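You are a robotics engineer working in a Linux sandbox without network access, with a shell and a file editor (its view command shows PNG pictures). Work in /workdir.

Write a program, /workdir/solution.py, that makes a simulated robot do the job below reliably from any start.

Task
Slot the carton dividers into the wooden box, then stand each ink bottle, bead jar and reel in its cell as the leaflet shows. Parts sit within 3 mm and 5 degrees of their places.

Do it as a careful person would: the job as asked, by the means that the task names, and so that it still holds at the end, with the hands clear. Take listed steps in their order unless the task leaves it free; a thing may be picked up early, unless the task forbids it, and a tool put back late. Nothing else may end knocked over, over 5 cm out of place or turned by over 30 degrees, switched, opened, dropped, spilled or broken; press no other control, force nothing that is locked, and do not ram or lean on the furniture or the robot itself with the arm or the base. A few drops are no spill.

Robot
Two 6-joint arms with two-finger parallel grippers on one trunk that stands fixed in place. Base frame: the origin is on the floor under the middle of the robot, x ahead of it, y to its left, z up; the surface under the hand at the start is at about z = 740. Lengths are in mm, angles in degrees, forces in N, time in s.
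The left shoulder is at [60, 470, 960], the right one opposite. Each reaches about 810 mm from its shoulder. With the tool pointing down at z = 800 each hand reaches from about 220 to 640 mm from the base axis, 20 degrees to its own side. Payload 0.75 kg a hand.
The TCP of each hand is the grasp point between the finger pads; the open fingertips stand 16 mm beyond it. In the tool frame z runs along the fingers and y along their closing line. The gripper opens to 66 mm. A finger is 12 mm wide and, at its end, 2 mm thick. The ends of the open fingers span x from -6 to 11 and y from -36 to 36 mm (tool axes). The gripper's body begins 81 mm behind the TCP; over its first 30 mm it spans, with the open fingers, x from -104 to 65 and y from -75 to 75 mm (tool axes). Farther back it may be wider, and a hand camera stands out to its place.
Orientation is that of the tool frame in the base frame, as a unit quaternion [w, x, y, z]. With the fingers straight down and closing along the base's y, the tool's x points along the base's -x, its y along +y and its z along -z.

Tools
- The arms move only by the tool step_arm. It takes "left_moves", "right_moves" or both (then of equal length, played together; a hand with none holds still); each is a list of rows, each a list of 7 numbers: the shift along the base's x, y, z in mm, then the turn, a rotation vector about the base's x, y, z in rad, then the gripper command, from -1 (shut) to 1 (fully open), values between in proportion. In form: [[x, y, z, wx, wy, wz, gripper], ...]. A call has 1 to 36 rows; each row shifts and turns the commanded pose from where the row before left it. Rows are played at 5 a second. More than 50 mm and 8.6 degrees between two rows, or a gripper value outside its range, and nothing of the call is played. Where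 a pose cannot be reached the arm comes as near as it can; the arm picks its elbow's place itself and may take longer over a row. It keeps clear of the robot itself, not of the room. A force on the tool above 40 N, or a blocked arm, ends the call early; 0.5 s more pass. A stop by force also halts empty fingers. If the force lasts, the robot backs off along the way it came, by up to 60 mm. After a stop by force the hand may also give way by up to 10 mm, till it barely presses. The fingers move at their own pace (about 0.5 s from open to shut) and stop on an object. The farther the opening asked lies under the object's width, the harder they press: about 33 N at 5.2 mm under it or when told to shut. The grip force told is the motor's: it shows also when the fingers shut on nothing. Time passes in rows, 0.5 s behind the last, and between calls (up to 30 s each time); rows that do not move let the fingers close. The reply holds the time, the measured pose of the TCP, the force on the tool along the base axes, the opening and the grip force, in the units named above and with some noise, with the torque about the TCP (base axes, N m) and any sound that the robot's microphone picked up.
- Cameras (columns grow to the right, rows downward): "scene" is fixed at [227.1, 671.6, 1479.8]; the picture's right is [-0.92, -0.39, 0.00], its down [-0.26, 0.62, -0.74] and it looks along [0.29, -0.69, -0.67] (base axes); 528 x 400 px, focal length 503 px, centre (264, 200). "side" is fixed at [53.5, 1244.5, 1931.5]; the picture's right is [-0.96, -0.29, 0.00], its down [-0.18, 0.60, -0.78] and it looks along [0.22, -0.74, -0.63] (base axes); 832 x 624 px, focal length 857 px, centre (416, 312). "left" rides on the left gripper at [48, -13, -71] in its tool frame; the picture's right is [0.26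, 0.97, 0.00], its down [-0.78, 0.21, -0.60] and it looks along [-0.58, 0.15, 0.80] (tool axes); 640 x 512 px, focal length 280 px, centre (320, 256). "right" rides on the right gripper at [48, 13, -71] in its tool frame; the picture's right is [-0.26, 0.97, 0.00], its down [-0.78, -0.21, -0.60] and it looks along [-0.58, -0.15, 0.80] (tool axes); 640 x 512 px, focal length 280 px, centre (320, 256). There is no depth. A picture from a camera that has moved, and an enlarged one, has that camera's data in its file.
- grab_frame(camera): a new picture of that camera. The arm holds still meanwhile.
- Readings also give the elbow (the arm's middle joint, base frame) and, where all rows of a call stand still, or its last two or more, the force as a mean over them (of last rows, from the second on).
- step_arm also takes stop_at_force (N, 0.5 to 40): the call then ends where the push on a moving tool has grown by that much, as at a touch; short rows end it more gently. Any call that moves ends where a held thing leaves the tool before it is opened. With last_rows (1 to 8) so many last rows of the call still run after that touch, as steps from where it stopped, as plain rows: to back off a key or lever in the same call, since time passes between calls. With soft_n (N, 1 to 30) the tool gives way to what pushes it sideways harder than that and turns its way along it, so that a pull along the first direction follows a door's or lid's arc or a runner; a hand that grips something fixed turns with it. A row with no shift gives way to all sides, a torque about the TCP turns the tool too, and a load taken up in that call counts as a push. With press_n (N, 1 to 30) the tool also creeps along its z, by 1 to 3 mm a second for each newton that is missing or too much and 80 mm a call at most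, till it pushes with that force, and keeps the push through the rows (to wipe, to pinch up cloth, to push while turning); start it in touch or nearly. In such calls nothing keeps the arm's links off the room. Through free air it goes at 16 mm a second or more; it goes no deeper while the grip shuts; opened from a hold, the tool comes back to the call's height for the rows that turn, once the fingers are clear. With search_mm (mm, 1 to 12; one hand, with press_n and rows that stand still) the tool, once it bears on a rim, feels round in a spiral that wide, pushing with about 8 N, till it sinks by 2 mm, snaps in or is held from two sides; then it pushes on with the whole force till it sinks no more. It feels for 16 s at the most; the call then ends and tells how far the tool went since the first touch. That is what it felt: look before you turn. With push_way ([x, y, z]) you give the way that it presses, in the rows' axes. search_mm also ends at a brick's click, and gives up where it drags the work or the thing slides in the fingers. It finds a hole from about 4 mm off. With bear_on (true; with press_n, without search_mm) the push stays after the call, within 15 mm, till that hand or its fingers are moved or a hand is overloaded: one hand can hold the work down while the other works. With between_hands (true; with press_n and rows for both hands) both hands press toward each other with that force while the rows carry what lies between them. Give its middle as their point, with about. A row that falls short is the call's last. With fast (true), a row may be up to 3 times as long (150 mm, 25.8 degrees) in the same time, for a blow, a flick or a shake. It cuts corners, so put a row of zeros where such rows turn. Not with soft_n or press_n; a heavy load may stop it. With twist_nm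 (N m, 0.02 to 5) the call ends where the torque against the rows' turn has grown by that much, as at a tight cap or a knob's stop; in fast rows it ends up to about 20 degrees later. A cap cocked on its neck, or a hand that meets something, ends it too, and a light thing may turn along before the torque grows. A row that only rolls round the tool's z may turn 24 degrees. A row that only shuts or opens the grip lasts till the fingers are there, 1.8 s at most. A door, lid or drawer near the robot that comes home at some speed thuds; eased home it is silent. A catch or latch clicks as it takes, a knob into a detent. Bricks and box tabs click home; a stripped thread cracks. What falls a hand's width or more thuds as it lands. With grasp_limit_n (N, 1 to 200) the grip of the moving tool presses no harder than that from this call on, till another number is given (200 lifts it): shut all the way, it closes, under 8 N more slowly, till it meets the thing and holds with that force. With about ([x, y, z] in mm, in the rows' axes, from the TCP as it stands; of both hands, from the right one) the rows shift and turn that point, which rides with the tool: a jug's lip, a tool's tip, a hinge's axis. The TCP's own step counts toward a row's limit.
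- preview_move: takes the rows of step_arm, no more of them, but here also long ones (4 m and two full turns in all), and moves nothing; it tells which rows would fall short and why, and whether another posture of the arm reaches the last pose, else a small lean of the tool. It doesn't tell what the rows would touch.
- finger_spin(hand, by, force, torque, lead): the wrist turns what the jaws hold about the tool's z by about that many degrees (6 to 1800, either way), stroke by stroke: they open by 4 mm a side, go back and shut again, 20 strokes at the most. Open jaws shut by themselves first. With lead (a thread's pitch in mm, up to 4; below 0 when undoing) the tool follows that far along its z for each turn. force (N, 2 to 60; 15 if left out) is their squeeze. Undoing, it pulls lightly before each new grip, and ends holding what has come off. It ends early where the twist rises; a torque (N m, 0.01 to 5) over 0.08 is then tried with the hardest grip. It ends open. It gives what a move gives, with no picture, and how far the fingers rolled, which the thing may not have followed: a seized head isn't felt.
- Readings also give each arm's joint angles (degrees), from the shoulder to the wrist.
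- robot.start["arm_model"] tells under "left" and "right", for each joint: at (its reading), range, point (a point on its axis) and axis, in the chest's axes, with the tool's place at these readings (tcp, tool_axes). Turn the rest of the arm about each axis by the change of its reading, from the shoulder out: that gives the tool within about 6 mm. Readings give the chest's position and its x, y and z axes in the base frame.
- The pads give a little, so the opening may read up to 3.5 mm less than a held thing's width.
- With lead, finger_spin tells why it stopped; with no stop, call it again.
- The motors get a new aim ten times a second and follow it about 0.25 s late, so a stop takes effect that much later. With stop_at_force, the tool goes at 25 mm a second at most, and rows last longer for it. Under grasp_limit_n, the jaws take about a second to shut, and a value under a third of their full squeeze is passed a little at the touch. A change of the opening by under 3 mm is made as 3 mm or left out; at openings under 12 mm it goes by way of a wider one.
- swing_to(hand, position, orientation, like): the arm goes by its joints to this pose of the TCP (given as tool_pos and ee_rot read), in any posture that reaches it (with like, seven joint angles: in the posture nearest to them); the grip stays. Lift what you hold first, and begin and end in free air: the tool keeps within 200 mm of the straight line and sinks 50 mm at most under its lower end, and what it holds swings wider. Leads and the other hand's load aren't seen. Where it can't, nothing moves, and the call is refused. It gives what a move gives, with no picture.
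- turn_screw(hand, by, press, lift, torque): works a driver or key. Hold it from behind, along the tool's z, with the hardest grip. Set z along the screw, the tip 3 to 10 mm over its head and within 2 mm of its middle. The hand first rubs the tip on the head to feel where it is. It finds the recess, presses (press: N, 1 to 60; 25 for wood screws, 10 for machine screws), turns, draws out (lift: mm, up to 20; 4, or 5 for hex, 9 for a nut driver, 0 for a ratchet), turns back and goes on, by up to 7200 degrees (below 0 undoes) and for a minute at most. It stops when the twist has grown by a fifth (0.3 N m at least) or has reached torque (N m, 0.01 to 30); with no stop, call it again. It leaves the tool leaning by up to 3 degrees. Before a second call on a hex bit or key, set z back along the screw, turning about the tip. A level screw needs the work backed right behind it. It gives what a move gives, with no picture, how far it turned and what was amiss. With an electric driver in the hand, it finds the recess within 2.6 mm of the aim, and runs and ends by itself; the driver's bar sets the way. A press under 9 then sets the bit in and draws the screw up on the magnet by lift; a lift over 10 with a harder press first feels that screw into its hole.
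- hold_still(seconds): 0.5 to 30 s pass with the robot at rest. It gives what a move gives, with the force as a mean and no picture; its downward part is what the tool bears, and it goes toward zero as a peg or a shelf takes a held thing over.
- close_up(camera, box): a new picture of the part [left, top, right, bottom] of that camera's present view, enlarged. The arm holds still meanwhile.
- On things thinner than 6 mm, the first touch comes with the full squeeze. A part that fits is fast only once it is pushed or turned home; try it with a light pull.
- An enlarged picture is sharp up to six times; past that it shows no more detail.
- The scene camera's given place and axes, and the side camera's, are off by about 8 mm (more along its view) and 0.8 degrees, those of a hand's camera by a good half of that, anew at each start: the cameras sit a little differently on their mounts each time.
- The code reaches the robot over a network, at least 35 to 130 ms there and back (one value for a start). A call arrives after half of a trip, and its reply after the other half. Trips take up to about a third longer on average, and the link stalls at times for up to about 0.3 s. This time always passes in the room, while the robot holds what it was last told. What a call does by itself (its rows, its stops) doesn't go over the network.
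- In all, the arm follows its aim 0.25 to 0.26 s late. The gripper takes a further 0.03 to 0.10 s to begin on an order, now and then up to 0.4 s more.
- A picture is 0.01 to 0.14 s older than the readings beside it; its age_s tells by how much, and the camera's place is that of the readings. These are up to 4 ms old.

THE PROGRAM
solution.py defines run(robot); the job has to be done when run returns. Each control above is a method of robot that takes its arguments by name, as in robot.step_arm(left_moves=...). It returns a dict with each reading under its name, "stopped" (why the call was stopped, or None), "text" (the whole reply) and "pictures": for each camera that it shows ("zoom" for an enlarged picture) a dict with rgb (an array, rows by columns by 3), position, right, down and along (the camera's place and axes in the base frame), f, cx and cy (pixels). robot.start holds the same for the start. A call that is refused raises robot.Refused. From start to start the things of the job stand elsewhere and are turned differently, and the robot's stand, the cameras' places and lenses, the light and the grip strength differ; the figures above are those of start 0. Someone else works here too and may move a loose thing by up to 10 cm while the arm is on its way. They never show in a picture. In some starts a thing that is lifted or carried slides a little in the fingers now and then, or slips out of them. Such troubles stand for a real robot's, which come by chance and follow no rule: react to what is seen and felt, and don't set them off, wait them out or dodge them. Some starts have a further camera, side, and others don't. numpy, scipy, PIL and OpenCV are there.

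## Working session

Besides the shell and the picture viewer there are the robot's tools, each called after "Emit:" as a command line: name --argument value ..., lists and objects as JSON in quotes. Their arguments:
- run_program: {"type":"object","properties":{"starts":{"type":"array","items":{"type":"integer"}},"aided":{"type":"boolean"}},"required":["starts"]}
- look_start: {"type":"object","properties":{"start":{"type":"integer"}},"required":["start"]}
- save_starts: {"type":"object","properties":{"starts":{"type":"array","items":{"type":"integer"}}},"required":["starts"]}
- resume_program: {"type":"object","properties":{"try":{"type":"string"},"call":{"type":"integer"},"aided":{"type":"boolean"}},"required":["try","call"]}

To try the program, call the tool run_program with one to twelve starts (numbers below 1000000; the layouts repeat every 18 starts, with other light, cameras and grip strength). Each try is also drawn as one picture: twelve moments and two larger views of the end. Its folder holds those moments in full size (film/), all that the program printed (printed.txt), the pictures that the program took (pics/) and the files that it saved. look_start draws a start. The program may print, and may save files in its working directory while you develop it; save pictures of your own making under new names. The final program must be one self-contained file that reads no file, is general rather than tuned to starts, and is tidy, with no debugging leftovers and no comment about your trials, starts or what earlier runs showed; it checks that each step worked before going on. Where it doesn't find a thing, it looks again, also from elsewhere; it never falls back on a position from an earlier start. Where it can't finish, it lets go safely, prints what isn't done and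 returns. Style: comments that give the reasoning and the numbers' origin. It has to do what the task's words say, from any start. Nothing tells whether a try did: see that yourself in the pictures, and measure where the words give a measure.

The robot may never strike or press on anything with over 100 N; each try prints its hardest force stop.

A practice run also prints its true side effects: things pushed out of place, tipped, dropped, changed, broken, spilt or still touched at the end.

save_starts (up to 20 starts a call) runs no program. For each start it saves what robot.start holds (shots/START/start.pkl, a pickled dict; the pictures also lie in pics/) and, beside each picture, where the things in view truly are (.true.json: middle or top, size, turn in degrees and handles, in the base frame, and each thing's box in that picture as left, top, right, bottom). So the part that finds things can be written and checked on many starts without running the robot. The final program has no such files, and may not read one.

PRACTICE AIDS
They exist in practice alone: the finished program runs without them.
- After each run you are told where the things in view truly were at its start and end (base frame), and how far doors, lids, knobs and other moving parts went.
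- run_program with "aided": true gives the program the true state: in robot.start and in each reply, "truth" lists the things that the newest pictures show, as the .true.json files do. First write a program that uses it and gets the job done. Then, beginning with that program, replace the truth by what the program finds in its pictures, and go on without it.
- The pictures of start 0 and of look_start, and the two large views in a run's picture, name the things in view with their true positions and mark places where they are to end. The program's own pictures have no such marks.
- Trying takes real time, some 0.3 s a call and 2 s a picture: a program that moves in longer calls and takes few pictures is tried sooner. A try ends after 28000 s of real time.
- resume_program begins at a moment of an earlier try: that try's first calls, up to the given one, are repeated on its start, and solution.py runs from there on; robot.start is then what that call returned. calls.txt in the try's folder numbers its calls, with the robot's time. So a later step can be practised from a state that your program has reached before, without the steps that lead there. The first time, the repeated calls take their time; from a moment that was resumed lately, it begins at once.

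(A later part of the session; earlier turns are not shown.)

```bash
cd /workdir; cat src/00_dev* src/01_base* src/02_view*
```

```text
import pickle, time  #DEV
LOG = []  #DEV
CLOCK = [0.0, 0]  #DEV
def note(kind, arm=None, **k):  #DEV
    if "reply" in k:  #DEV
        r = k.pop("reply"); CLOCK[0] = r.get("t", CLOCK[0]); odd = [l for l in r["text"].split("\n") if l and not l.startswith(("left_", "right_", "chest", "t:", "left joints", "right joints", "stops so far", "hardest press"))]  #DEV
        k.update(stopped=r["stopped"], text=odd); STOPS[0] += bool(r["stopped"])  #DEV
        if odd: print("   !!", CLOCK, odd)  #DEV
        if CLOCK[0] > 1900 or STOPS[0] > 6: raise Abort()  #DEV
    if arm is not None:  #DEV
        P = arm.pose; k.update(hand=arm.hand, q=arm.q.copy(), aim=arm.aim_q.copy(), p=P.p, R=P.R, opening=arm.opening, squeeze=arm.squeeze, force=arm.force, trim=arm.trim.copy(), mount=(arm.mount.p, arm.mount.R))  #DEV
    LOG.append(dict(kind=kind, t=CLOCK[0], call=CLOCK[1], **k))  #DEV
def say(*a):  #DEV
    import numpy as np  #DEV
    print("%.0f/%d p%d" % (CLOCK[0], CLOCK[1], NPIC[0]), *[(str(np.round(v, 2).tolist()).replace(",", "") if isinstance(v, (np.ndarray, float, np.floating)) else v) for v in a])  #DEV
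NPIC = [0]; STOPS = [0]  #DEV
class Abort(Exception): pass  #DEV
class Spy:  #DEV
    def __init__(s, robot): s.r = robot; s.start = robot.start; s.Refused = robot.Refused; s.truth = None  #DEV
    def __getattr__(s, n):  #DEV
        def f(**k):  #DEV
            CLOCK[1] += 1; r = getattr(s.r, n)(**k)  #DEV
            if n in ("grab_frame", "close_up"): NPIC[0] += 1  #DEV
            s.truth = r.get("truth") or s.truth  #DEV
            return r  #DEV
        return f  #DEV
def noteview(job, arm, v, **k):  #DEV
    S = job.scene; note("view", arm, n=NPIC[0], cam=(v.pose.p, v.pose.R), light=v.light, mat=(S.mat.p, S.mat.R), located=v.located, things=[t.pose and (t.pose.p, t.pose.R) for t in [S.box] + S.dividers + S.items], held=arm.held and arm.held.name, **k)  #DEV
def hopstr(h):  #DEV
    if h is None: return "NONE"  #DEV
    t = h.grasp.tool; return "%s%d%s x%d h%d>%s(%.1f)" % (h.arm.hand[0].upper(), round(np.arccos(-t.R[2, 2]) / DEG), "f" if t.R[1, 1] < 0 else "", t(PAD)[0], t(PAD)[2], "" if h.last else "%d,%d%s" % (*h.end.p[:2], "" if h.end.R[2, 2] > .5 else "L"), h.cost)  #DEV
def dump(): pickle.dump(LOG, open("log.pkl", "wb"))  #DEV
"""Slot the dividers into the supply box, then stand the bottles, jars and reels in their cells.

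The arms' readings are off by several degrees, so nothing is placed by them alone. Each hand picture is
fitted to the grid printed on the work mat, which tells where the hand truly is; the box, the parts and
the fingers are measured in the same pictures. The readings only bridge the way from one picture to the
next. Lengths are in mm and angles in rad, unless said otherwise.
"""
import itertools
from contextlib import contextmanager, suppress

import cv2
import numpy as np
from scipy.optimize import least_squares, linear_sum_assignment
from scipy.spatial.distance import cdist
from scipy.spatial.transform import Rotation

DEG = np.pi / 180
X, Y, Z = np.eye(3)

TABLE_Z = 740.0                     # from the robot's description
MAT_Z = 749.0                       # the mat is 9 mm thick
MAT_HALF = np.array([150.0, 380.0])
GRID = 20.0                         # pitch of the mat's lines; every fifth from its middle is bold


class Failed(Exception):
    """A step did not work out."""


def unit(v):
    return v / (np.linalg.norm(v, axis=-1, keepdims=True) + 1e-12)


def norm(v):
    return np.linalg.norm(v, axis=-1)


def dot(a, b):
    return (a * b).sum(-1)


def rot_x(a):
    c, s = np.cos(a), np.sin(a)
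    return np.array([[1, 0, 0], [0, c, -s], [0, s, c]])


def rot_y(a):
    c, s = np.cos(a), np.sin(a)
    return np.array([[c, 0, s], [0, 1, 0], [-s, 0, c]])


def rot_z(a):
    c, s = np.cos(a), np.sin(a)
    return np.array([[c, -s, 0], [s, c, 0], [0, 0, 1]])


def rot(vector):
    return cv2.Rodrigues(np.asarray(vector, float))[0]


def rotvec(R):
    return Rotation.from_matrix(R).as_rotvec()


def turn_between(a, b):
    """The shortest rotation vector that takes one direction to another."""
    return unit(np.cross(a, b)) * np.arctan2(norm(np.cross(a, b)), a @ b)


def wrap(a):
    return (a + np.pi) % (2 * np.pi) - np.pi


class Pose:
    """A rigid frame: origin p, axes in the columns of R. Calling it maps its points outward."""

    def __init__(self, p=(0, 0, 0), R=np.eye(3)):
        self.p, self.R = np.array(p, float), R

    def __matmul__(self, other):
        return Pose(self.p + self.R @ other.p, self.R @ other.R)

    def __call__(self, points):
        return np.asarray(points, float) @ self.R.T + self.p

    def local(self, points):
        return (points - self.p) @ self.R

    def inv(self):
        return Pose(-self.R.T @ self.p, self.R.T)

    def shifted(self, d):
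        return Pose(self.p + d, self.R)

    def nudged(self, d):
        """Shifted by d[:3] and turned about its own origin by d[3:], both in the outer axes."""
        return Pose(self.p + d[:3], rot(d[3:]) @ self.R)

    def minus(self, other):
        """The nudge that takes the other pose to this one."""
        return np.r_[self.p - other.p, rotvec(self.R @ other.R.T)]


# ---------------------------------------------------------------- pictures

def blur(image, sigma):
    return cv2.GaussianBlur(image, (0, 0), sigma)


def sample(image, uv):
    """The image's values at any array of pixel places."""
    flat = np.clip(uv, -1e4, 1e4).astype(np.float32).reshape(-1, 2)
    padded = np.zeros(((len(flat) // 1024 + 1) * 1024, 2), np.float32)
    padded[:len(flat)] = flat
    out = cv2.remap(image, padded.reshape(-1, 1024, 2), None, cv2.INTER_LINEAR, borderMode=cv2.BORDER_REPLICATE)
    return out.reshape((-1,) + image.shape[2:])[:len(flat)].reshape(uv.shape[:-1] + image.shape[2:])


class View:
    """A picture and its camera. Colours are kept as logarithms: light and colour cast then only add."""

    def __init__(self, picture):
        u, _, vt = np.linalg.svd(np.stack([picture[k] for k in ("right", "down", "along")], 1))
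        self.told = Pose(picture["position"], u @ vt)
        self.pose = self.told
        self.f = float(picture["f"])
        self.centre = np.array([picture["cx"], picture["cy"]]) - 0.5
        self.rgb = np.asarray(picture["rgb"])
        self.log = np.log(self.rgb.astype(np.float32) + 8)      # the 8 calms the grain in the dark
        self.smooth = blur(self.log, 0.8)
        self.hidden = np.zeros(self.rgb.shape[:2], np.uint8)    # what the hand's own fingers cover
        self.light = np.zeros(3)
        self.located = False

    def px(self, points):
        p = self.pose.local(points)
        return p[..., :2] / np.maximum(p[..., 2:], 1e-2) * self.f + self.centre

    def ray(self, uv):
        return unit(np.concatenate([(uv - self.centre) / self.f, np.ones_like(uv[..., :1])], -1) @ self.pose.R.T)

    def at_height(self, uv, z):
        d = self.ray(np.asarray(uv, float))
        return self.pose.p + d * (z - self.pose.p[2]) / np.minimum(d[..., 2:], -1e-3)

    def inside(self, uv, margin=3):
        size = np.array(self.hidden.shape[::-1])
        return np.all((uv > margin) & (uv < size - 1 - margin), axis=-1)

    def shows(self, uv):
        return self.inside(uv) & (sample(self.hidden, uv) == 0)

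    def paint(self, mask, points):
        """Fill in what the hull of these points covers in the picture."""
        points = points[self.pose.local(points)[:, 2] > 5]
        if len(points) > 2:
            cv2.fillConvexPoly(mask, cv2.convexHull(np.round(self.px(points)).astype(np.int32)), 255)
        return mask


def corners(low, high):
    return np.array(list(itertools.product(*zip(low, high))), float)


def along_lines(lines, step):
    """Points about a step apart on straight pieces (a, b), and the direction at each."""
    points, ways = [], []
    for a, b in lines:
        a, b = np.array(a, float), np.array(b, float)
        n = max(1, round(norm(b - a) / step))
        points.append(a + np.outer((np.arange(n) + 0.5) / n, b - a))
        ways.append(np.tile(unit(b - a), (n, 1)))
    return np.concatenate(points), np.concatenate(ways)


def image_normals(view, points, ways):
    uv = view.px(points)
    tangent = unit(view.px(points + 0.1 * ways) - uv)
    return uv, np.stack([tangent[..., 1], -tangent[..., 0]], -1)


def edge_offsets(view, uv, normal, reach):
    """How many pixels along each normal the best colour step lies, and how strong it is."""
    offsets = np.arange(-reach - 1.5, reach + 1.6, 0.5)
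    beside = np.stack([-normal[:, 1], normal[:, 0]], -1)[:, None, None] * np.array([-1.5, 0, 1.5])[:, None]
    places = uv[:, None, None] + offsets[:, None, None] * normal[:, None, None] + beside
    line = np.exp(sample(view.log, places)).mean(2)
    # Dividing by the wider surroundings' level counts dark and bright edges alike without shifting them.
    step = norm((line[:, 4:] + line[:, 3:-1] - line[:, 1:-3] - line[:, :-4]) / (2 * line.mean(1, keepdims=True) + 20))
    offsets = offsets[2:-2]
    peak = (step[:, 1:-1] >= step[:, :-2]) & (step[:, 1:-1] >= step[:, 2:])
    merit = peak * np.sqrt(step[:, 1:-1]) * np.exp(-0.7 * (offsets[1:-1] / reach) ** 2)
    i, rows = merit.argmax(1) + 1, np.arange(len(uv))
    a, b, c = step[rows, i - 1], step[rows, i], step[rows, i + 1]
    fine = np.clip(0.25 * (a - c) / np.minimum(a - 2 * b + c, -1e-9), -0.3, 0.3)
    return offsets[i] + fine, b * (merit.max(1) > 0)


class Fit:
    """Result of fit_edges: the numbers, their spread, and how many outline points lie on an edge."""

    def __init__(self, x, info, hits, shown):
        self.x, self.info, self.hits, self.shown = x, info, hits, shown
        self.spread = np.sqrt(np.diag(np.linalg.inv(info)))
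        self.share = hits / max(shown, 1)


def fit_edges(outline, spread, views, reaches=(6, 3, 2), in_sight=None):
    """Find the numbers x (expected: zero, give or take spread) that lay an outline on the pictures' edges.

    outline(x, view) gives points, their directions, and which of them face the camera;
    in_sight(view, points) tells which points no other thing hides.
    """
    spread = np.asarray(spread, float)
    x, eye = np.zeros(len(spread)), np.eye(len(spread))
    fit = Fit(x, np.diag(spread ** -2), 0, 0)
    unblocked = [in_sight(view, outline(x, view)[0]) if in_sight else True for view in views]
    for reach in reaches:
        slopes, misses, weights = [], [], []
        for view, free in zip(views, unblocked):
            points, ways, facing = outline(x, view)
            uv, normal = image_normals(view, points, ways)
            use = facing & free & view.shows(uv)
            if use.sum() < 3:
                continue
            uv, normal = uv[use], normal[use]
            miss, strength = edge_offsets(view, uv, normal, reach)
            moved = [view.px(outline(x + 0.01 * spread * e, view)[0][use]) for e in eye]
            slopes.append(np.stack([((m - uv) * normal).sum(1) / 0.01 for m in moved], 1))
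            misses.append(miss)
            weights.append(np.clip((strength - 0.04) / 0.08, 0, 1))     # grain alone makes steps of 0.04
        if not slopes:
            return fit
        J, miss, weight = np.concatenate(slopes), np.concatenate(misses), np.concatenate(weights)
        d = np.zeros(len(x))
        for scale in np.geomspace(reach, max(0.7, reach / 4), 7):
            w = weight / (1 + ((J @ d - miss) / scale) ** 2) ** 2
            H = (J.T * w) @ J + eye
            d = np.linalg.solve(H, (J.T * w) @ miss - x / spread)
        x = x + d * spread
        hits = (weight * (np.abs(J @ d - miss) < 1.0)).sum()
        fit = Fit(x, H / np.outer(spread, spread), hits, len(miss))
    return fit


# ---------------------------------------------------------------- the mat

MAT_COLOUR = np.log(np.array([145.0, 110.0, 85.0]) + 8)     # the light that all colours here refer to

# The grid in pieces of one pitch: their middles from the mat's middle, and the direction across each.
_pieces = np.array([(x, y + 10, 0, 1, 0, 0) for x in range(-120, 121, 20) for y in range(-360, 360, 20)]
                   + [(x + 10, y, 0, 0, 1, 0) for x in range(-140, 140, 20) for y in range(-360, 361, 20)], float)
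GRID_AT, GRID_ACROSS = _pieces[:, :3], _pieces[:, 3:]


def mat_coloured(log):
    red, yellow = log[..., 0] - log[..., 1], log[..., 1] - log[..., 2]
    return (red > 0.16) & (red < 0.48) & (yellow > 0.06) & (yellow < 0.45)


def find_mat(view):
    """The mat's pose, to 2 cm or so, from a fixed camera: the rectangle that is brown within, not around."""
    cell = 5.0
    xs, ys = np.arange(100, 1000, cell), np.arange(-800, 800, cell)
    uv = view.px(np.stack([*np.meshgrid(xs, ys, indexing="ij"), np.full((len(xs), len(ys)), MAT_Z)], -1))
    log = sample(blur(view.log, 1), uv)
    level = log.mean(-1)
    pale = (log[..., 0] - log[..., 2] < 0.3) & (level > np.median(level[view.inside(uv)]))
    vote = ((mat_coloured(log) * 1.0 - pale) * view.inside(uv)).astype(np.float32)
    best = []
    for yaw in np.arange(-30, 31, 1.5) * DEG:
        around = np.stack([*np.meshgrid(np.arange(-70, 71), np.arange(-90, 91), indexing="ij")], -1) * cell
        out = (np.abs(around @ rot_z(yaw)[:2, :2]) - MAT_HALF).max(-1)
        kernel = ((out < 0) * 2.0 - (out < 40)) * (out > -60)
        score = cv2.filter2D(vote, -1, kernel.astype(np.float32), borderType=cv2.BORDER_CONSTANT)
        i, j = np.unravel_index(score.argmax(), score.shape)
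        best.append((score[i, j] / np.abs(kernel).sum(), xs[i], ys[j], yaw))
    score, x, y, yaw = max(best)
    return Pose([x, y, MAT_Z], rot_z(yaw)), score


class GridFit:
    """Moves a view's camera until the mat's grid lies on the pale lines in the picture."""

    def __init__(self, view, mat, cover):
        self.view, self.mat = view, mat
        self.at, self.across = mat(GRID_AT), GRID_ACROSS @ mat.R.T
        smooth, grey = blur(view.log, 1.5), view.log.mean(2)
        level = smooth.mean(2)
        slope = np.hypot(cv2.Sobel(level, cv2.CV_32F, 1, 0), cv2.Sobel(level, cv2.CV_32F, 0, 1)) / 8
        bare = mat_coloured(smooth) & (slope < 0.035) & (cover == 0)    # real edges are steeper than the lines
        self.bare = cv2.erode(bare.astype(np.uint8), np.ones((5, 5))).astype(np.float32)
        self.ridge = np.clip(blur(grey, 0.8) - blur(grey, 2.5), -0.12, 0.12) * self.bare
        self.smooth = smooth

    def profiles(self, half, step):
        """For each piece in sight: its brightness from side to side, and how a camera nudge shifts it."""
        view, along = self.view, np.cross(Z, self.across)
        uv, normal = image_normals(view, self.at, along)
        scale = np.abs(((view.px(self.at + self.across) - uv) * normal).sum(1))     # pixels per mm
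        use = np.flatnonzero(view.inside(uv, 5) & (scale > 0.45) & (sample(self.bare, uv) > 0.5))
        offsets = np.arange(-half, half + 1e-6, step)
        places = view.px(self.at[use, None, None] + offsets[:, None, None] * self.across[use, None, None]
                         + np.linspace(-9, 9, 19)[:, None] * along[use, None, None])
        sight, n = self.at[use] - view.pose.p, self.across[use].copy()
        n[:, 2] = -(sight * n).sum(1) / sight[:, 2]
        return use, offsets, sample(self.ridge, places).mean(2), np.c_[n, np.cross(sight, n)], scale[use]

    def search(self, mm, rad):
        """Try many heights and turns; under the right ones all lines are off by the same part of a pitch."""
        rng = np.random.default_rng(0)
        for shrink in (1, 0.35):
            use, offsets, profile, J, _ = self.profiles(GRID / 2, 0.25)
            phase = np.clip(profile.max(1), 0, 0.012) ** 2 * np.exp(2j * np.pi * offsets[profile.argmax(1)] / GRID)
            spread = np.array([0, 0, mm, rad, rad, rad]) * shrink
            tries = rng.normal(size=(2000, 6)) * spread
            for jitter in (0.3, 0.12, 0.05, 0.02):
                sums = np.exp(2j * np.pi / GRID * (tries @ J.T)) @ (phase[:, None] * GRID_ACROSS[use, :2])
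                order = np.argsort(-np.abs(sums).sum(1))
                best, shift = tries[order[0]].copy(), -np.angle(sums[order[0]]) * GRID / (2 * np.pi)
                tries = np.repeat(tries[order[:15]], 30, 0) + rng.normal(size=(450, 6)) * spread * jitter
            best[:2] = self.mat.R[:2, :2] @ shift
            self.view.pose = self.view.pose.nudged(best)

    def count_lines(self, expected, mm):
        """The grid repeats: shift by whole pitches, so that the bold lines and the mat's rim fit too."""
        use, _, profile, _, scale = self.profiles(1.0, 0.25)
        power = np.log(np.maximum(profile.max(1), 0.002) / np.minimum(scale, 2.0))
        for axis in (0, 1):
            mine = (GRID_ACROSS[use, axis] > 0) & (profile.max(1) > 0.003)
            if mine.sum() < 5:
                continue
            line, bold = np.round(GRID_AT[use[mine], axis] / GRID), power[mine] - np.median(power[mine])
            way, steps = self.mat.R[:, axis], np.arange(-5, 6)
            off = (self.view.pose.p - expected) @ way
            score = [np.clip(bold[(line + k) % 5 == 0] - 0.3, -0.5, 0.5).sum() * 2 - 0.5 * ((off + k * GRID) / mm) ** 2
                     + self.rim_fits(axis, k * GRID) for k in steps]
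            self.view.pose = self.view.pose.shifted(way * GRID * steps[np.argmax(score)])

    def rim_fits(self, axis, shift):
        """At how many places along the mat's two rims it is brown just within and not just outside."""
        along = np.outer(np.arange(-MAT_HALF[1 - axis], MAT_HALF[1 - axis], 10), (Y, X)[axis])
        across = np.outer([1, -1], MAT_HALF[axis] + np.array([-6, 14])) - shift
        uv = self.view.px(self.mat(along + across[:, :, None, None] * (X, Y)[axis]))
        brown = mat_coloured(sample(self.smooth, uv))
        return (self.view.shows(uv).all(1) & brown[:, 0] & ~brown[:, 1]).sum()

    def refine(self):
        """Least squares on the lines' middles. Gives the information matrix, or None if the fit is poor."""
        start, prior = self.view.pose, np.diag([1 / 5.0] * 3 + [1 / 0.02] * 3) ** 2
        for half in (3.5, 1.5, 1.5):
            use, offsets, profile, J, scale = self.profiles(half, 0.125)
            top = profile.argmax(1)
            clear = (top > 0) & (top < len(offsets) - 1) & (profile.max(1) > 0.004)
            if clear.sum() < 12:
                return None
            crest = np.clip(profile - 0.6 * profile.max(1, keepdims=True), 0, None)[clear]
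            A, miss = (J * scale[:, None])[clear], -(crest @ offsets) / crest.sum(1) * scale[clear]
            d = np.zeros(6)
            for px in (3, 1.5, 0.8, 0.5, 0.4, 0.4):
                w = 1 / (1 + ((A @ d - miss) / px) ** 2) ** 2 / 0.25 ** 2
                H = (A.T * w) @ A
                d = np.linalg.solve(H + prior, (A.T * w) @ miss + prior @ start.minus(self.view.pose))
            self.view.pose = self.view.pose.nudged(d)
        good = use[clear][np.abs(A @ d - miss) < 0.5]
        if len(good) < 0.65 * clear.sum() or GRID_ACROSS[good, :2].sum(0).min() < 4:
            return None
        self.view.light = np.median(sample(self.smooth, self.view.px(self.at[good] + 5 * self.across[good])), 0) - MAT_COLOUR
        return H


def locate_view(view, mat, cover, mm, rad):
    """Correct a view's pose, which is good to about mm and rad. Gives the fit's information, or None."""
    grid, expected = GridFit(view, mat, cover), view.pose
    if mm < 4:
        info = grid.refine()
        if info is not None and norm(view.pose.p - expected.p) < 7:
            return info
        view.pose = expected
    grid.search(mm, rad)
    if grid.refine() is not None:
        grid.count_lines(expected.p, 1.5 * mm)
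        info, moved = grid.refine(), view.pose.minus(expected)
        if info is not None and norm(moved[:3]) < 5 * mm and norm(moved[3:]) < 5 * rad:
            return info
    view.pose = expected
    return None
```

```bash
cd /workdir; cat src/03_arm* src/04_things*
```

```text
# ---------------------------------------------------------------- the arms

# Link lengths as in the arm model. The upper arm is cranked: 300 mm up and 59.55 mm ahead.
UPPER, CRANK, FORE, HAND = np.hypot(59.55, 300), np.arctan2(300, 59.55), 300.0, 199.74
STRAIGHT = np.pi / 2 - CRANK        # the elbow's reading when the arm is stretched
LINK_TO_TOOL = np.array([[0.0, 0, 1], [0, 1, 0], [-1, 0, 0]])
OPEN = 66.0
PAD = np.array([2.85, 0, 9.0])      # where the fingers bear on a thing: near their tips, as they toe in

# Joints in the order waist, shoulder, elbow, forearm roll, wrist, hand roll. A joint rests anywhere within
# STICKS of where its aim would put it, and lands within about SCATTER when it does move.
STICKS = np.array([0.25, 0.70, 0.40, 0.06, 0.06, 0.12]) * DEG
SCATTER = np.array([0.08, 0.13, 0.15, 0.1, 0.1, 0.1]) * DEG
SAG = np.array([0, 0.095, 0.095, 0.6, 0.5, 0]) * DEG       # how far it hangs under its aim, per N m
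RANGES = np.array([[-174.5, -103, 14, -174.5, -104, -174.5], [174.5, 69.8, 177, 174.5, 125.5, 174.5]]) * DEG

# A finger's corners: tool x, outward from half the opening, tool z. It is a wedge, and toes in by 6 degrees.
TIP_NEAR, TIP_FAR, TIP_OUTER = (7.74, -0.17, 15.4), (-2.04, -0.17, 15.4), (7.74, 2.04, 15.4)
ROOT_FAR, BACK_OUTER = (-24.05, 5.98, -45), (13.52, 15.14, -14)
FINGER_OUTLINE = along_lines([(TIP_NEAR, TIP_FAR), (TIP_FAR, ROOT_FAR), (TIP_OUTER, BACK_OUTER)], 1.25)
FINGER_HULL = np.array([TIP_NEAR, TIP_FAR, TIP_OUTER, (-2.04, 2.04, 15.4), ROOT_FAR, BACK_OUTER,
                        (-12.7, 15.1, -14), (21, 5, -45), (21, 27, -40), (-24, 27, -40),
                        (22, 6, -62), (22, 28, -62), (-24, 6, -62), (-24, 28, -62)])

# The gripper's body in the tool frame: rail, palm, the large camera housing, the hand camera.
BODY = np.array([[(-26, -50, -100), (26, 50, -62)], [(-26, -75, -104), (26, 75, -81)], [(-36, -45, -200), (36, 45, -100)],
                 [(-111, -23, -140), (-30, 23, -92)], [(36, -24, -100), (65, 24, -68)]], float)


def on_finger(points, side, opening):
    return (np.asarray(points, float) + Y * opening / 2) * [1, side, 1]


def tool_axes(heading, lean, flipped=False):
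    """Fingers down, their tips swung toward the heading by lean; the camera is behind them unless flipped."""
    return rot_z(heading) @ rot_y(-lean) @ np.diag([1.0, -1, -1] if flipped else [-1.0, 1, -1])


class Chain:
    """Kinematics of one arm."""

    def __init__(self, shoulder):
        self.shoulder = np.array(shoulder, float)

    def frames(self, q):
        """A point on each joint's axis, the axes, and the tool's pose."""
        waist = rot_z(q[0])
        elbow = self.shoulder + waist @ rot_y(q[1] - CRANK)[:, 0] * UPPER
        fore = waist @ rot_y(q[1] + q[2] - np.pi / 2) @ rot_x(q[3])
        wrist = elbow + fore[:, 0] * FORE
        R = fore @ rot_y(q[4]) @ rot_x(q[5]) @ LINK_TO_TOOL
        points = np.array([self.shoulder, self.shoulder, elbow, wrist, wrist, wrist])
        axes = np.array([Z, waist[:, 1], waist[:, 1], fore[:, 0], fore[:, 1], R[:, 2]])
        return points, axes, Pose(wrist + R[:, 2] * HAND, R)

    def forward(self, q):
        return self.frames(q)[2]

    def jacobian(self, q, point=(0, 0, 0)):
        points, axes, tool = self.frames(q)
        return np.r_[np.cross(axes, tool(point) - points).T, axes.T]

    def load(self, q):
        """Gravity's torque on each joint in N m, with rough link masses: only its course matters."""
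        points, axes, tool = self.frames(q)
        shoulder, elbow, wrist = points[1:4]
        torque = np.zeros(6)
        for kg, at, joints in ((0.8, 0.3 * shoulder + 0.7 * elbow, 2), (1.1, (elbow + wrist) / 2, 3),
                               (1.1, tool([-13, 0, -114]), 6)):
            lever = at - points[:joints]
            torque[:joints] += 9.81e-3 * kg * (lever[:, 0] * axes[:joints, 1] - lever[:, 1] * axes[:joints, 0])
        return torque

    def inverse(self, pose, near=None):
        """The joints for a pose or an array of poses, elbow up. Out of reach, the arm is all but stretched."""
        x, y, z = np.moveaxis(pose.R, -1, 0)
        w = pose.p - z * HAND - self.shoulder
        d = np.clip(norm(w), 50, UPPER + FORE - 1.5)
        waist, rise = np.arctan2(w[..., 1], w[..., 0]), np.arctan2(w[..., 2], norm(w[..., :2]))
        upper = rise + np.arccos((UPPER ** 2 + d * d - FORE ** 2) / (2 * UPPER * d))
        fore = rise - np.arccos((FORE ** 2 + d * d - UPPER ** 2) / (2 * FORE * d))
        ahead = np.stack([np.cos(fore) * np.cos(waist), np.cos(fore) * np.sin(waist), np.sin(fore)], -1)
        side = np.stack([-np.sin(waist), np.cos(waist), 0 * waist], -1)
        q = np.stack([waist, CRANK - upper, STRAIGHT + upper - fore,
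                      np.arctan2(dot(side, z), dot(np.cross(side, ahead), z)), np.arccos(np.clip(dot(ahead, z), -1, 1)),
                      np.arctan2(dot(ahead, y), -dot(ahead, x))], -1)
        return q if near is None else near + wrap(q - near)


class Arm:
    """One arm: what it reads, where it truly is, and moves that make up for its friction."""

    # Expected size of what makes the readings wrong: six joint zeros, six gives under load, the mat's place.
    ERRORS = np.r_[0.02, 0.03, 0.035, 0.04, 0.04, 0.04, 1e-6, 0.001, 0.003, 0.01, 0.01, 0.03, 25, 25, 3]
    TRUST = np.diag([1 / 0.7] * 3 + [1 / 0.003] * 3) ** 2       # with these fitted, the model is good to 0.7 mm

    def __init__(self, robot, hand):
        self.robot, self.hand, self.sign = robot, hand, (-1 if hand == "left" else 1)
        start = robot.start
        self.chain = Chain(np.add(start["chest position"], start["arm_model"][hand]["point"][1]))
        self.read(start)
        told = self.chain.forward(self.q).inv() @ View(start["pictures"][hand]).told
        self.mount = Pose([48, 12.7 * self.sign, -70.8], told.R)
        self.errors, self.samples = np.zeros(len(self.ERRORS)), []
        self.rest, self.rest_at = np.zeros(6), self.q     # what the last picture adds to the model, and where
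        self.trim = np.zeros(6)                           # learnt part of how far the joints hang off their aim
        self.aim_q, self.aim_known = self.q, False        # rows count from the aim, which no reading tells
        self.grip = OPEN
        self.held, self.width = None, 0.0                 # the thing in the fingers
        self.gripped, self.slid = Pose(), np.zeros(6)     # its pose in the tool when taken, and its shift since
        self.empty = 0.0                                  # what the opening reads when shut on nothing
        self.view, self.light = None, np.zeros(3)         # the last picture, until the arm moves on
        self.partner = None

    def read(self, reply):
        """Take the joints from a reply, sharpened by the tool's pose, which is told more finely."""
        j, s = np.radians(reply[self.hand + "_joint angles"]), self.sign
        q = np.array([s * j[0], j[1], j[3], s * j[4], j[5], s * j[6]])
        told = Pose(reply[self.hand + "_tool_pos"], Rotation.from_quat(np.roll(reply[self.hand + "_ee_rot"], -1)).as_matrix())
        weight = np.array([1 / 0.07] * 3 + [1 / 0.0006] * 3)
        J = self.chain.jacobian(q) * weight[:, None]
        self.q = q + np.linalg.solve(J.T @ J + np.eye(6) / 0.0007 ** 2, J.T @ (weight * told.minus(self.chain.forward(q))))
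        self.opening = reply[self.hand + "_gripper_width"]
        self.squeeze = reply[self.hand + "_finger_force"]
        self.force = np.array(reply[self.hand + "_ft_force"], float)

    # -- where the hand truly is

    def modelled(self, q, errors, load):
        return self.chain.forward(q + errors[:6] + errors[6:12] * load).shifted(errors[12:])

    def nearness(self, q):
        return np.exp(-(((q - self.rest_at) / [0.3, 0.5, 0.9, 0.9, 0.9, 1.2]) ** 2).sum())

    def true_pose(self, q):
        return self.modelled(q, self.errors, self.chain.load(q)).nudged(self.rest * self.nearness(q))

    @property
    def pose(self):
        return self.true_pose(self.q)

    def hold_after(self, slid):
        return Pose(PAD).nudged(slid) @ Pose(-PAD) @ self.gripped

    @property
    def hold(self):
        """The held thing's pose in the tool."""
        return self.hold_after(self.slid)

    def rough_joints(self, pose):
        return self.chain.inverse(pose.shifted(-self.errors[12:])) - self.errors[:6]

    def actual_joints(self, pose):
        """The angles that the end stops go by. Near full stretch they are up to 5 degrees off the readings,
        which agree best with the pictures in the middle of the arm's reach."""
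        q = self.chain.inverse(Pose(self.chain.shoulder + [400, 0, -100], tool_axes(0, 0)))
        return self.chain.inverse(pose.shifted(self.chain.forward(q).p - self.modelled(q, self.errors, self.chain.load(q)).p))

    def joints(self, pose, near=None):
        """The readings at which the hand truly has this pose."""
        q = self.rough_joints(pose)
        q = q if near is None else near + wrap(q - near)
        plain = pose.nudged(-self.rest * self.nearness(q)).shifted(-self.errors[12:])
        return self.chain.inverse(plain, q) - self.errors[:6] - self.errors[6:12] * self.chain.load(q)

    def blend(self, expected, seen, info):
        return expected.nudged(np.linalg.solve(info + self.TRUST, info @ seen.minus(expected)))

    def learn(self, camera, info):
        """Take in a picture's true camera pose: refit the model at a new posture, keep the rest as local."""
        if all(np.abs(self.q - s[0]).max() > 12 * DEG for s in self.samples) and len(self.samples) < 40:
            weight = np.linalg.cholesky(np.linalg.inv(np.linalg.inv(info) + np.linalg.inv(self.TRUST))).T
            self.samples.append((self.q, self.chain.load(self.q), camera, weight))

            def misses(e):
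                return np.concatenate([e] + [w @ seen.minus(self.modelled(q, e * self.ERRORS, load) @ self.mount)
                                             for q, load, seen, w in self.samples])
            self.errors = self.ERRORS * least_squares(misses, self.errors / self.ERRORS, loss="soft_l1", f_scale=2,
                                                      max_nfev=30 if len(self.samples) < 5 else 3).x
            self.rest = np.zeros(6)
        camera = self.blend(self.pose @ self.mount, camera, info)
        self.rest = (camera @ self.mount.inv()).minus(self.modelled(self.q, self.errors, self.chain.load(self.q)))
        self.rest_at = self.q
        return camera

    def picture(self):
        view = View(self.robot.grab_frame(camera=self.hand)["pictures"][self.hand])
        view.pose, view.opening = self.mount, self.opening
        self.hide_fingers(view)
        view.pose = self.pose @ self.mount
        return view

    def close_up(self, points, margin=14):
        """An enlarged picture around the points, from where the last whole picture was taken."""
        whole = self.view
        uv, size = whole.px(points), np.array(whole.hidden.shape[::-1])
        half = size / 2 * np.clip(((np.ptp(uv, axis=0) + 2 * margin) / size).max(), 1 / 5, 1)
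        middle = np.clip((uv.min(0) + uv.max(0)) / 2, half, size - half)
        box = [int(round(v)) for v in np.r_[middle - half, middle + half]]
        view = View(self.robot.close_up(camera=self.hand, box=box)["pictures"]["zoom"])
        view.pose, view.opening = self.mount, self.opening
        self.hide_fingers(view)
        view.pose, view.light, view.located = whole.pose @ whole.told.inv() @ view.told, whole.light, whole.located
        return view

    def hide_fingers(self, view):
        for side in (-1, 1):
            view.paint(view.hidden, on_finger(FINGER_HULL, side, self.opening))
        view.hidden = cv2.dilate(view.hidden, np.ones((7, 7)), iterations=round(view.f / 280))

    def measure_mount(self, views):
        """Where the camera sits on the hand, from the fingers' outlines at different openings."""
        told = self.mount

        def outline(x, view):
            points, ways = FINGER_OUTLINE
            sides = np.repeat([-1, 1], len(points))
            camera = start.nudged(x)
            back = told @ camera.inv()
            inner_shows = view.opening / 2 - sides * camera.p[1] > 8
            return (back(np.concatenate([on_finger(points, s, view.opening) for s in (-1, 1)])),
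                    np.concatenate([on_finger(ways, s, 0) for s in (-1, 1)]) @ back.R.T,
                    inner_shows | np.tile(points[:, 0] > TIP_NEAR[0], 2))

        def contrast(shift):
            total = 0
            for view, red in zip(views, reds):
                points, ways, facing = outline(np.r_[shift, 0, 0, 0], view)
                uv, normal = image_normals(view, points[facing], ways[facing])
                total += np.minimum(np.abs(np.subtract(*sample(red, np.stack([uv + 3 * normal, uv - 3 * normal])))), 0.5).mean()
            return total
        start, reds = told, [blur(v.log[..., 0], 1) for v in views]
        for view in views:
            view.pose, view.hidden = told, np.zeros_like(view.hidden)
        start = told.shifted(max(itertools.product(np.arange(-12.5, 13, 2.5), repeat=3), key=contrast))
        fit = fit_edges(outline, [3, 3, 3, 0.005, 0.005, 0.005], views, (8, 4, 2, 2))
        if fit.share > 0.6:
            self.mount = start.nudged(fit.x)
        return fit.share > 0.6

    # -- moving

    def hang(self, q):
        return SAG * self.chain.load(q) + self.trim

    def renew_aim(self):
        """Tell the robot outright to stay where it is. If it refuses, that is still the best guess of its aim."""
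        self.aim_q = q = np.clip(self.q - self.hang(self.q), *RANGES)
        pose, s = self.chain.forward(q), self.sign
        with suppress(self.robot.Refused):
            reply = self.robot.swing_to(hand=self.hand, position=pose.p.tolist(),
                                        orientation=np.roll(Rotation.from_matrix(pose.R).as_quat(), 1).tolist(),
                                        like=np.degrees([s * q[0], q[1], 0, q[2], s * q[3], q[4], s * q[5]]).tolist())
            self.read(reply)
            note("swing", self, reply=reply)  #DEV
            self.aim_known = not reply["stopped"]

    def play(self, aims, grips):
        """Send joint aims and openings, one a row. Gives what went wrong, if anything did."""
        self.view = None
        for first in range(0, len(aims), 36):
            sent = np.clip(aims[first:first + 36], *RANGES)
            poses = [self.chain.forward(q) for q in [self.aim_q, *sent]]
            rows = [[*pose.minus(before).tolist(), float(np.clip(2 * grip / OPEN - 1, -1, 1))]
                    for before, pose, grip in zip(poses, poses[1:], grips[first:])]
            reply = self.robot.step_arm(**{self.hand + "_moves": rows})
            self.aim_q, self.grip = sent[-1], grips[first + len(rows) - 1]
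            self.read(reply)
            self.partner.read(reply)
            note("play", self, reply=reply, rows=len(rows))  #DEV
            if reply["stopped"] or "out of reach" in reply["text"]:     # either way, the robot has changed its aim
< truncated lines 272-306 >
... o, p in zip(poses, poses[1:])])
            worst = max(norm(steps[:, :3]).max() / mm, norm(steps[:, 3:]).max() / rad)
            if worst <= 1:
                return path[1:]
            n = max(n + 1, int(np.ceil(n * worst)))

    def straight(self, begin, q, end, mm):
        """Joint readings along the straight way between two true poses."""
        d, path = end.minus(begin), []
        n = int(np.ceil(max(norm(d[:3]) / mm, norm(d[3:]) / (6 * DEG), 1e-3)))
        for t in np.linspace(0, 1, n + 1)[1:]:
            q = self.joints(begin.nudged(d * t), q)
            path.append(q)
        return path

    def line(self, goal, mm=12.0, **options):
        """Straight to a true pose, by mm a row. A joint that has next to nothing to do stays stuck."""
        path = self.straight(self.pose, self.q, goal, mm)
        return self.follow(path, np.abs(np.array(path) - self.q).max(0) > 0.6 * SCATTER, **options)

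    def through(self, goals, mm):
        """Straight from goal to goal, where the tool may touch something: what it then misses is not learnt."""
        path, pose = [self.q], self.pose
        for goal in goals:
            path += self.straight(pose, path[-1], goal, mm)
            pose = goal
        return self.follow(path[1:], np.abs(np.array(path) - self.q).max(0) > 0.6 * SCATTER, touching=True)

    def miss(self, goal, point):
        """Shift of a point of the tool, and turn, that are still lacking."""
        pose = self.pose
        return np.r_[goal(point) - pose(point), rotvec(goal.R @ pose.R.T)]

    def nudge(self, goal, within, point):
        """One small correction, by those joints that serve best: a heavy one that moves adds its scatter."""
        J, miss, plans = self.chain.jacobian(self.q, point) / within[:, None], self.miss(goal, point) / within, []
        for heavy in itertools.product((0, 1), repeat=3):
            moving = np.array(heavy + (1, 1, 1))
            A = J * moving
            step = np.linalg.solve(A.T @ A + np.eye(6) / (8 * DEG) ** 2, A.T @ miss)
            plans.append((((A @ step - miss) ** 2).sum() + ((A * SCATTER) ** 2).sum(), step))
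        return self.follow([self.q + min(plans, key=lambda plan: plan[0])[1]])

    def set_grip(self, *openings):
        """Work the fingers, with the heavy joints' aims in the middle of their play, where they stay put."""
        if not self.aim_known:
            self.renew_aim()
        q = self.aim_q + (STICKS > 0.2 * DEG) * np.clip(self.q - self.hang(self.q) - self.aim_q, -2 * DEG, 2 * DEG)
        return self.play([q] * (len(openings) + 1), [openings[0], *openings])


def limits(flat, height, tilt, yaw=None):
    """Limits for settle: mm sideways and in height, degrees of tilt and of yaw."""
    return np.array([flat, flat, height, tilt * DEG, tilt * DEG, (yaw or tilt) * DEG])


# ---------------------------------------------------------------- the things (sizes as measured in close-ups)

PITCH = 45.0                        # of the cells
FLOOR, RIM = 5.0, 27.0              # heights in the box, over the mat
BOX_OUTER, BOX_INNER = np.array([72.5, 95.0]), np.array([66.5, 89.0])
CARD, CARD_HEIGHT = 2.0, 22.0
IN_CELL = 8.0                       # as far as an item can be from the middle of its cell


def block_distance(points, middles, halves):
    d = np.abs(points[..., None, :] - middles) - halves
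    return (norm(np.maximum(d, 0)) + np.minimum(d.max(-1), 0)).min(-1)


class Thing:
    """Something rigid, made of blocks. Its pose is None while nobody knows where it is."""

    def __init__(self, name, middles, halves):
        self.name, self.colour, self.pose, self.last_pose = name, name, None, None
        self.home = None            # a part's place in the box's frame; for the box, where it was found
        self.middles, self.halves = np.array(middles, float), np.array(halves, float)
        self.hull = corners((self.middles - self.halves).min(0), (self.middles + self.halves).max(0))
        self.middle = self.hull.mean(0)
        self.size = norm(self.hull[0] - self.middle)

    @property
    def centre(self):
        return self.pose(self.middle)

    def lose(self):
        self.pose, self.last_pose = None, self.pose

    def distance(self, points):
        return block_distance(self.pose.local(points), self.middles, self.halves)

    def hides(self, eye, points):
        a = self.pose.local(points)[:, None]
        way = self.pose.local(eye) - a + 1e-9
        near, far = (self.middles - self.halves - 0.5 - a) / way, (self.middles + self.halves + 0.5 - a) / way
        return (np.minimum(near, far).max(-1).clip(0) < np.maximum(near, far).min(-1).clip(None, 1)).any(1)


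class Box(Thing):
    """Origin on the mat under its middle, x away from the red wall."""

    def __init__(self):
        (x, y), (wide, long) = (BOX_OUTER + BOX_INNER) / 2, BOX_OUTER
        super().__init__("box", [(0, 0, FLOOR / 2), (x, 0, RIM / 2), (-x, 0, RIM / 2), (0, y, RIM / 2), (0, -y, RIM / 2)],
                         [(wide, long, FLOOR / 2)] + [(3, long, RIM / 2)] * 2 + [(wide, 3, RIM / 2)] * 2)
        self.edges = along_lines([line for x, y in (BOX_OUTER, BOX_INNER) for s in (-1, 1)
                                  for line in (((s * x, -y, RIM), (s * x, y, RIM)), ((-x, s * y, RIM), (x, s * y, RIM)))], 4)

    def outline(self, eye):
        return *self.edges, np.ones(len(self.edges[0]), bool)


class Rack(Thing):
    """The small blocks between which a divider stands at first."""

    def __init__(self, pose):
        super().__init__("rack", [(-35, 0, 4), (35, 0, 4)], [(6.5, 8, 4)] * 2)
        self.pose = pose


class Gripper(Thing):
    """A shut hand, as something that the other hand has to keep clear of."""

    def __init__(self):
        blocks = np.r_[BODY, [[(-13, -16, -14), (14, 16, 15.4)], [(-24, -29, -62), (22, 29, -14)]]]
        super().__init__("hand", blocks.mean(1), np.ptp(blocks, axis=1) / 2)


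class Divider(Thing):
    """Origin in the middle of its lower edge, x along it, z up."""

    PLAY = np.array([1.5, 0.4, 1.5, 0.01, 0.03, 0.006])     # how it may sit otherwise in the fingers than thought

    def __init__(self, name, half, slots):
        super().__init__(name, [(0, 0, CARD_HEIGHT / 2)], [(half, CARD / 2, CARD_HEIGHT / 2)])
        self.half, self.slots = half, np.array(slots)
        self.skin = along_lines([((-half, 0, z), (half, 0, z)) for z in (0, CARD_HEIGHT)], 6)[0]
        lengthwise = [((-half, y, z), (half, y, z)) for y in (-1, 1) for z in (0, CARD_HEIGHT)]
        ends = [((x, y, 1), (x, y, CARD_HEIGHT - 1)) for x in (-half, half) for y in (-1, 1)]
        self.edges = [np.concatenate(part) for part in zip(along_lines(lengthwise, 4), along_lines(ends, 2))]

    def outline(self, eye, fine=True):
        """The edges of those faces that the eye sees."""
        points, ways = self.edges
        toward, out = eye - points, np.sign(points - self.middle)
        faces = toward * out > 0
        return points, ways, faces[:, 1] | np.where(ways[:, 0] > 0.5, faces[:, 2], faces[:, 0])


class Item(Thing):
    """A bottle, jar or reel. Origin in the middle of its foot, z up its axis."""

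    PLAY = np.array([1.2, 0.5, 1.2, 0.012, 0.02, 0.012])
    # Drums as radius, bottom, top, and the rounding of their lower and upper edge (0: no edge to be seen).
    DRUMS = {"bottle": [(16.0, 0, 36.4, 1.6, 4.5), (10.3, 36.4, 58, 0, 1.9)],
             "jar": [(17.0, 0, 47, 2.1, 2.1)],
             "reel": [(16.0, 0, 4, 1, 0), (15.0, 4, 48, 0, 0), (16.0, 48, 52, 0, 1.1)]}

    def __init__(self, colour, kind):
        self.kind, self.drums = kind, self.DRUMS[kind]
        self.radius, self.height = self.drums[0][0], self.drums[-1][2]
        super().__init__(f"{colour} {kind}", [(0, 0, self.height / 2)], [(self.radius, self.radius, self.height / 2)])
        self.colour = colour
        self.hull = self.skin = np.concatenate([ring(12) * r + Z * z for r, low, high, _, _ in self.drums for z in (low, high)])

    @property
    def stands(self):
        return self.pose.R[2, 2] > 0.9

    def distance(self, points):
        p = self.pose.local(points)
        d = np.array([np.stack([norm(p[..., :2]) - r, np.abs(p[..., 2] - (low + high) / 2) - (high - low) / 2], -1)
                      for r, low, high, _, _ in self.drums])
        return (norm(np.maximum(d, 0)) + np.minimum(d.max(-1), 0)).min(0)

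    def hides(self, eye, points):
        way = unit(eye - points)
        nearest = ((self.centre - points) * way).sum(1)
        steps = np.clip(nearest[:, None] + np.arange(-24, 25, 4), 0, norm(eye - points)[:, None])
        return self.distance(points[:, None] + steps[..., None] * way[:, None]).min(1) < 1

    def outline(self, eye, fine=True):
        """Where the lines of sight graze the drums' sides and rounded edges."""
        n = 32 if fine else 16
        off_axis, toward = np.hypot(eye[0], eye[1]), rot_z(np.arctan2(eye[1], eye[0]))
        out, parts = ring(n) @ toward.T, []
        for r, low, high, below, above in self.drums:
            for z, rounding, up in ((low, below, -1), (high, above, 1)):
                if rounding:
                    core = out * (r - rounding) + Z * (z - up * rounding)
                    outward, upward = ((eye - core) * out).sum(1), (eye[2] - core[:, 2]) * up
                    slope = np.arctan2((rounding - outward) * np.sign(upward), np.abs(upward))[:, None]
                    ends = np.pi / 2 if z in (0, self.height) else 0.6     # a shoulder goes on into the neck
                    parts.append((core + rounding * (out * np.cos(slope) + Z * up * np.sin(slope)),
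                                  out @ rot_z(np.pi / 2).T, (slope[:, 0] > 0) & (slope[:, 0] < ends)))
            heights = np.arange(low + (8 if low else 3), high - 3, 100 / n)
            for side in (-1, 1):
                graze = toward @ rot_z(side * np.arccos(min(r / (off_axis + 1e-9), 1)))[:, 0]
                parts.append((graze * r + np.outer(heights, Z), np.outer(heights > 0, Z), (heights > 0) & (off_axis > 1.5 * r)))
        points, ways, facing = [np.concatenate(part) for part in zip(*parts)]
        if self.kind == "bottle":
            # Where cap and body overlap, the one edge is hidden and the other has the same colour on both sides.
            sight = (eye - points) / (eye[2] - points[:, 2:] + 1e-9)
            for r, low, high, _, above in self.drums:
                for z in ((low + high) / 2, high - above):
                    facing &= norm((points + sight * (z - points[:, 2:]))[:, :2]) > r - 0.4
        return points, ways, facing


def ring(n):
    a = np.arange(n) * 2 * np.pi / n
    return np.stack([np.cos(a), np.sin(a), np.zeros(n)], 1)


def outline_at(thing, pose, view, *options):
    points, ways, facing = thing.outline(pose.local(view.pose.p), *options)
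    return pose(points), ways @ pose.R.T, facing


# The leaflet's view from above: the far row first, each row from the left as seen from the red wall.
LEAFLET = [("bottle", ("red", "yellow", "green", "blue")),
           ("jar", ("pink", "teal", "purple", "orange")),
           ("reel", ("white", "brown", "grey", "black"))]


class Scene:
    """All that is on the table, as far as it is known."""

    def __init__(self, mat):
        self.mat, self.box, self.gripper = mat, Box(), Gripper()
        self.dividers, self.items, self.racks = [], [], []
        for x in (0.5, -0.5):
            self.dividers.append(Divider("long divider", 91.5, (-PITCH, 0, PITCH)))
            self.dividers[-1].home = Pose([x * PITCH, 0, FLOOR], rot_z(-np.pi / 2))
        for y in (-1, 0, 1):
            self.dividers.append(Divider("short divider", 69.0, (-PITCH / 2, PITCH / 2)))
            self.dividers[-1].home = Pose([0, y * PITCH, FLOOR])
        for row, (kind, colours) in enumerate(LEAFLET):
            for column, colour in enumerate(colours):
                self.items.append(Item(colour, kind))
                self.items[-1].home = Pose([(1 - row) * PITCH, (1.5 - column) * PITCH, FLOOR])
        self.parts = self.dividers + self.items

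    def things(self, *but):
        return [t for t in [self.box, self.gripper] + self.parts if t.pose is not None and t not in but]

    def lost(self):
        return [t for t in [self.box] + self.parts if t.pose is None]

    @contextmanager
    def supposing(self, poses):
        """For planning: these things have these poses meanwhile."""
        before = {thing: thing.pose for thing in poses}
        for thing in poses:
            thing.pose = poses[thing]
        try:
            yield
        finally:
            for thing in poses:
                thing.pose = before[thing]

    def in_box(self, points):
        return self.box.pose is not None and (np.abs(self.box.pose.local(points)[..., :2]) < BOX_INNER).all(-1)

    def move_box(self, pose):
        """The box is loose, and what is in it goes along."""
        before = self.box.pose = self.box.pose or self.box.last_pose
        for part in self.parts:
            if self.error(part) < IN_CELL:
                part.pose = pose @ before.inv() @ part.pose
        self.box.pose = pose

    def error(self, part):
        """How far a part is from its place, in mm; infinite if it leans by more than 3 degrees."""
        if part.pose is None or self.box.pose is None:
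            return np.inf
        seen = (self.box.pose @ part.home).inv() @ part.pose
        aligned = min(seen.R[2, 2], abs(seen.R[0, 0]) if isinstance(part, Divider) else 1)
        return norm(seen.p) if aligned > np.cos(3 * DEG) else np.inf

    def off_mat(self, points):
        return (np.abs(self.mat.local(points)[..., :2]) - MAT_HALF).max(-1)

    def ground(self, points):
        return np.where(self.off_mat(points) < 0, MAT_Z, TABLE_Z) + FLOOR * self.in_box(points)

    def in_sight(self, *but):
        def test(view, points):
            free, middle = np.ones(len(points), bool), points.mean(0)
            way, size = unit(view.pose.p - middle), norm(points - middle).max()
            for thing in self.things(*but):
                if norm(np.cross(thing.centre - middle, way)) < thing.size + size:
                    free &= ~thing.hides(view.pose.p, points)
            return free
        return test

    def distance(self, points, *but, most=30.0):
        """How near each point comes to a thing."""
        d = np.full(len(points), most)
        for thing in self.things(*but) + self.racks:
            near = norm(points - thing.centre) < thing.size + most
            if near.any():
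                d[near] = np.minimum(d[near], thing.distance(points[near]))
        return d

    def over_ground(self, points):
        """How near each point comes to the table or the mat."""
        beside, over = self.off_mat(points), points[..., 2] - MAT_Z
        return np.minimum(np.hypot(beside.clip(0), over.clip(0)) + np.maximum(beside, over).clip(None, 0),
                          points[..., 2] - TABLE_Z)
```

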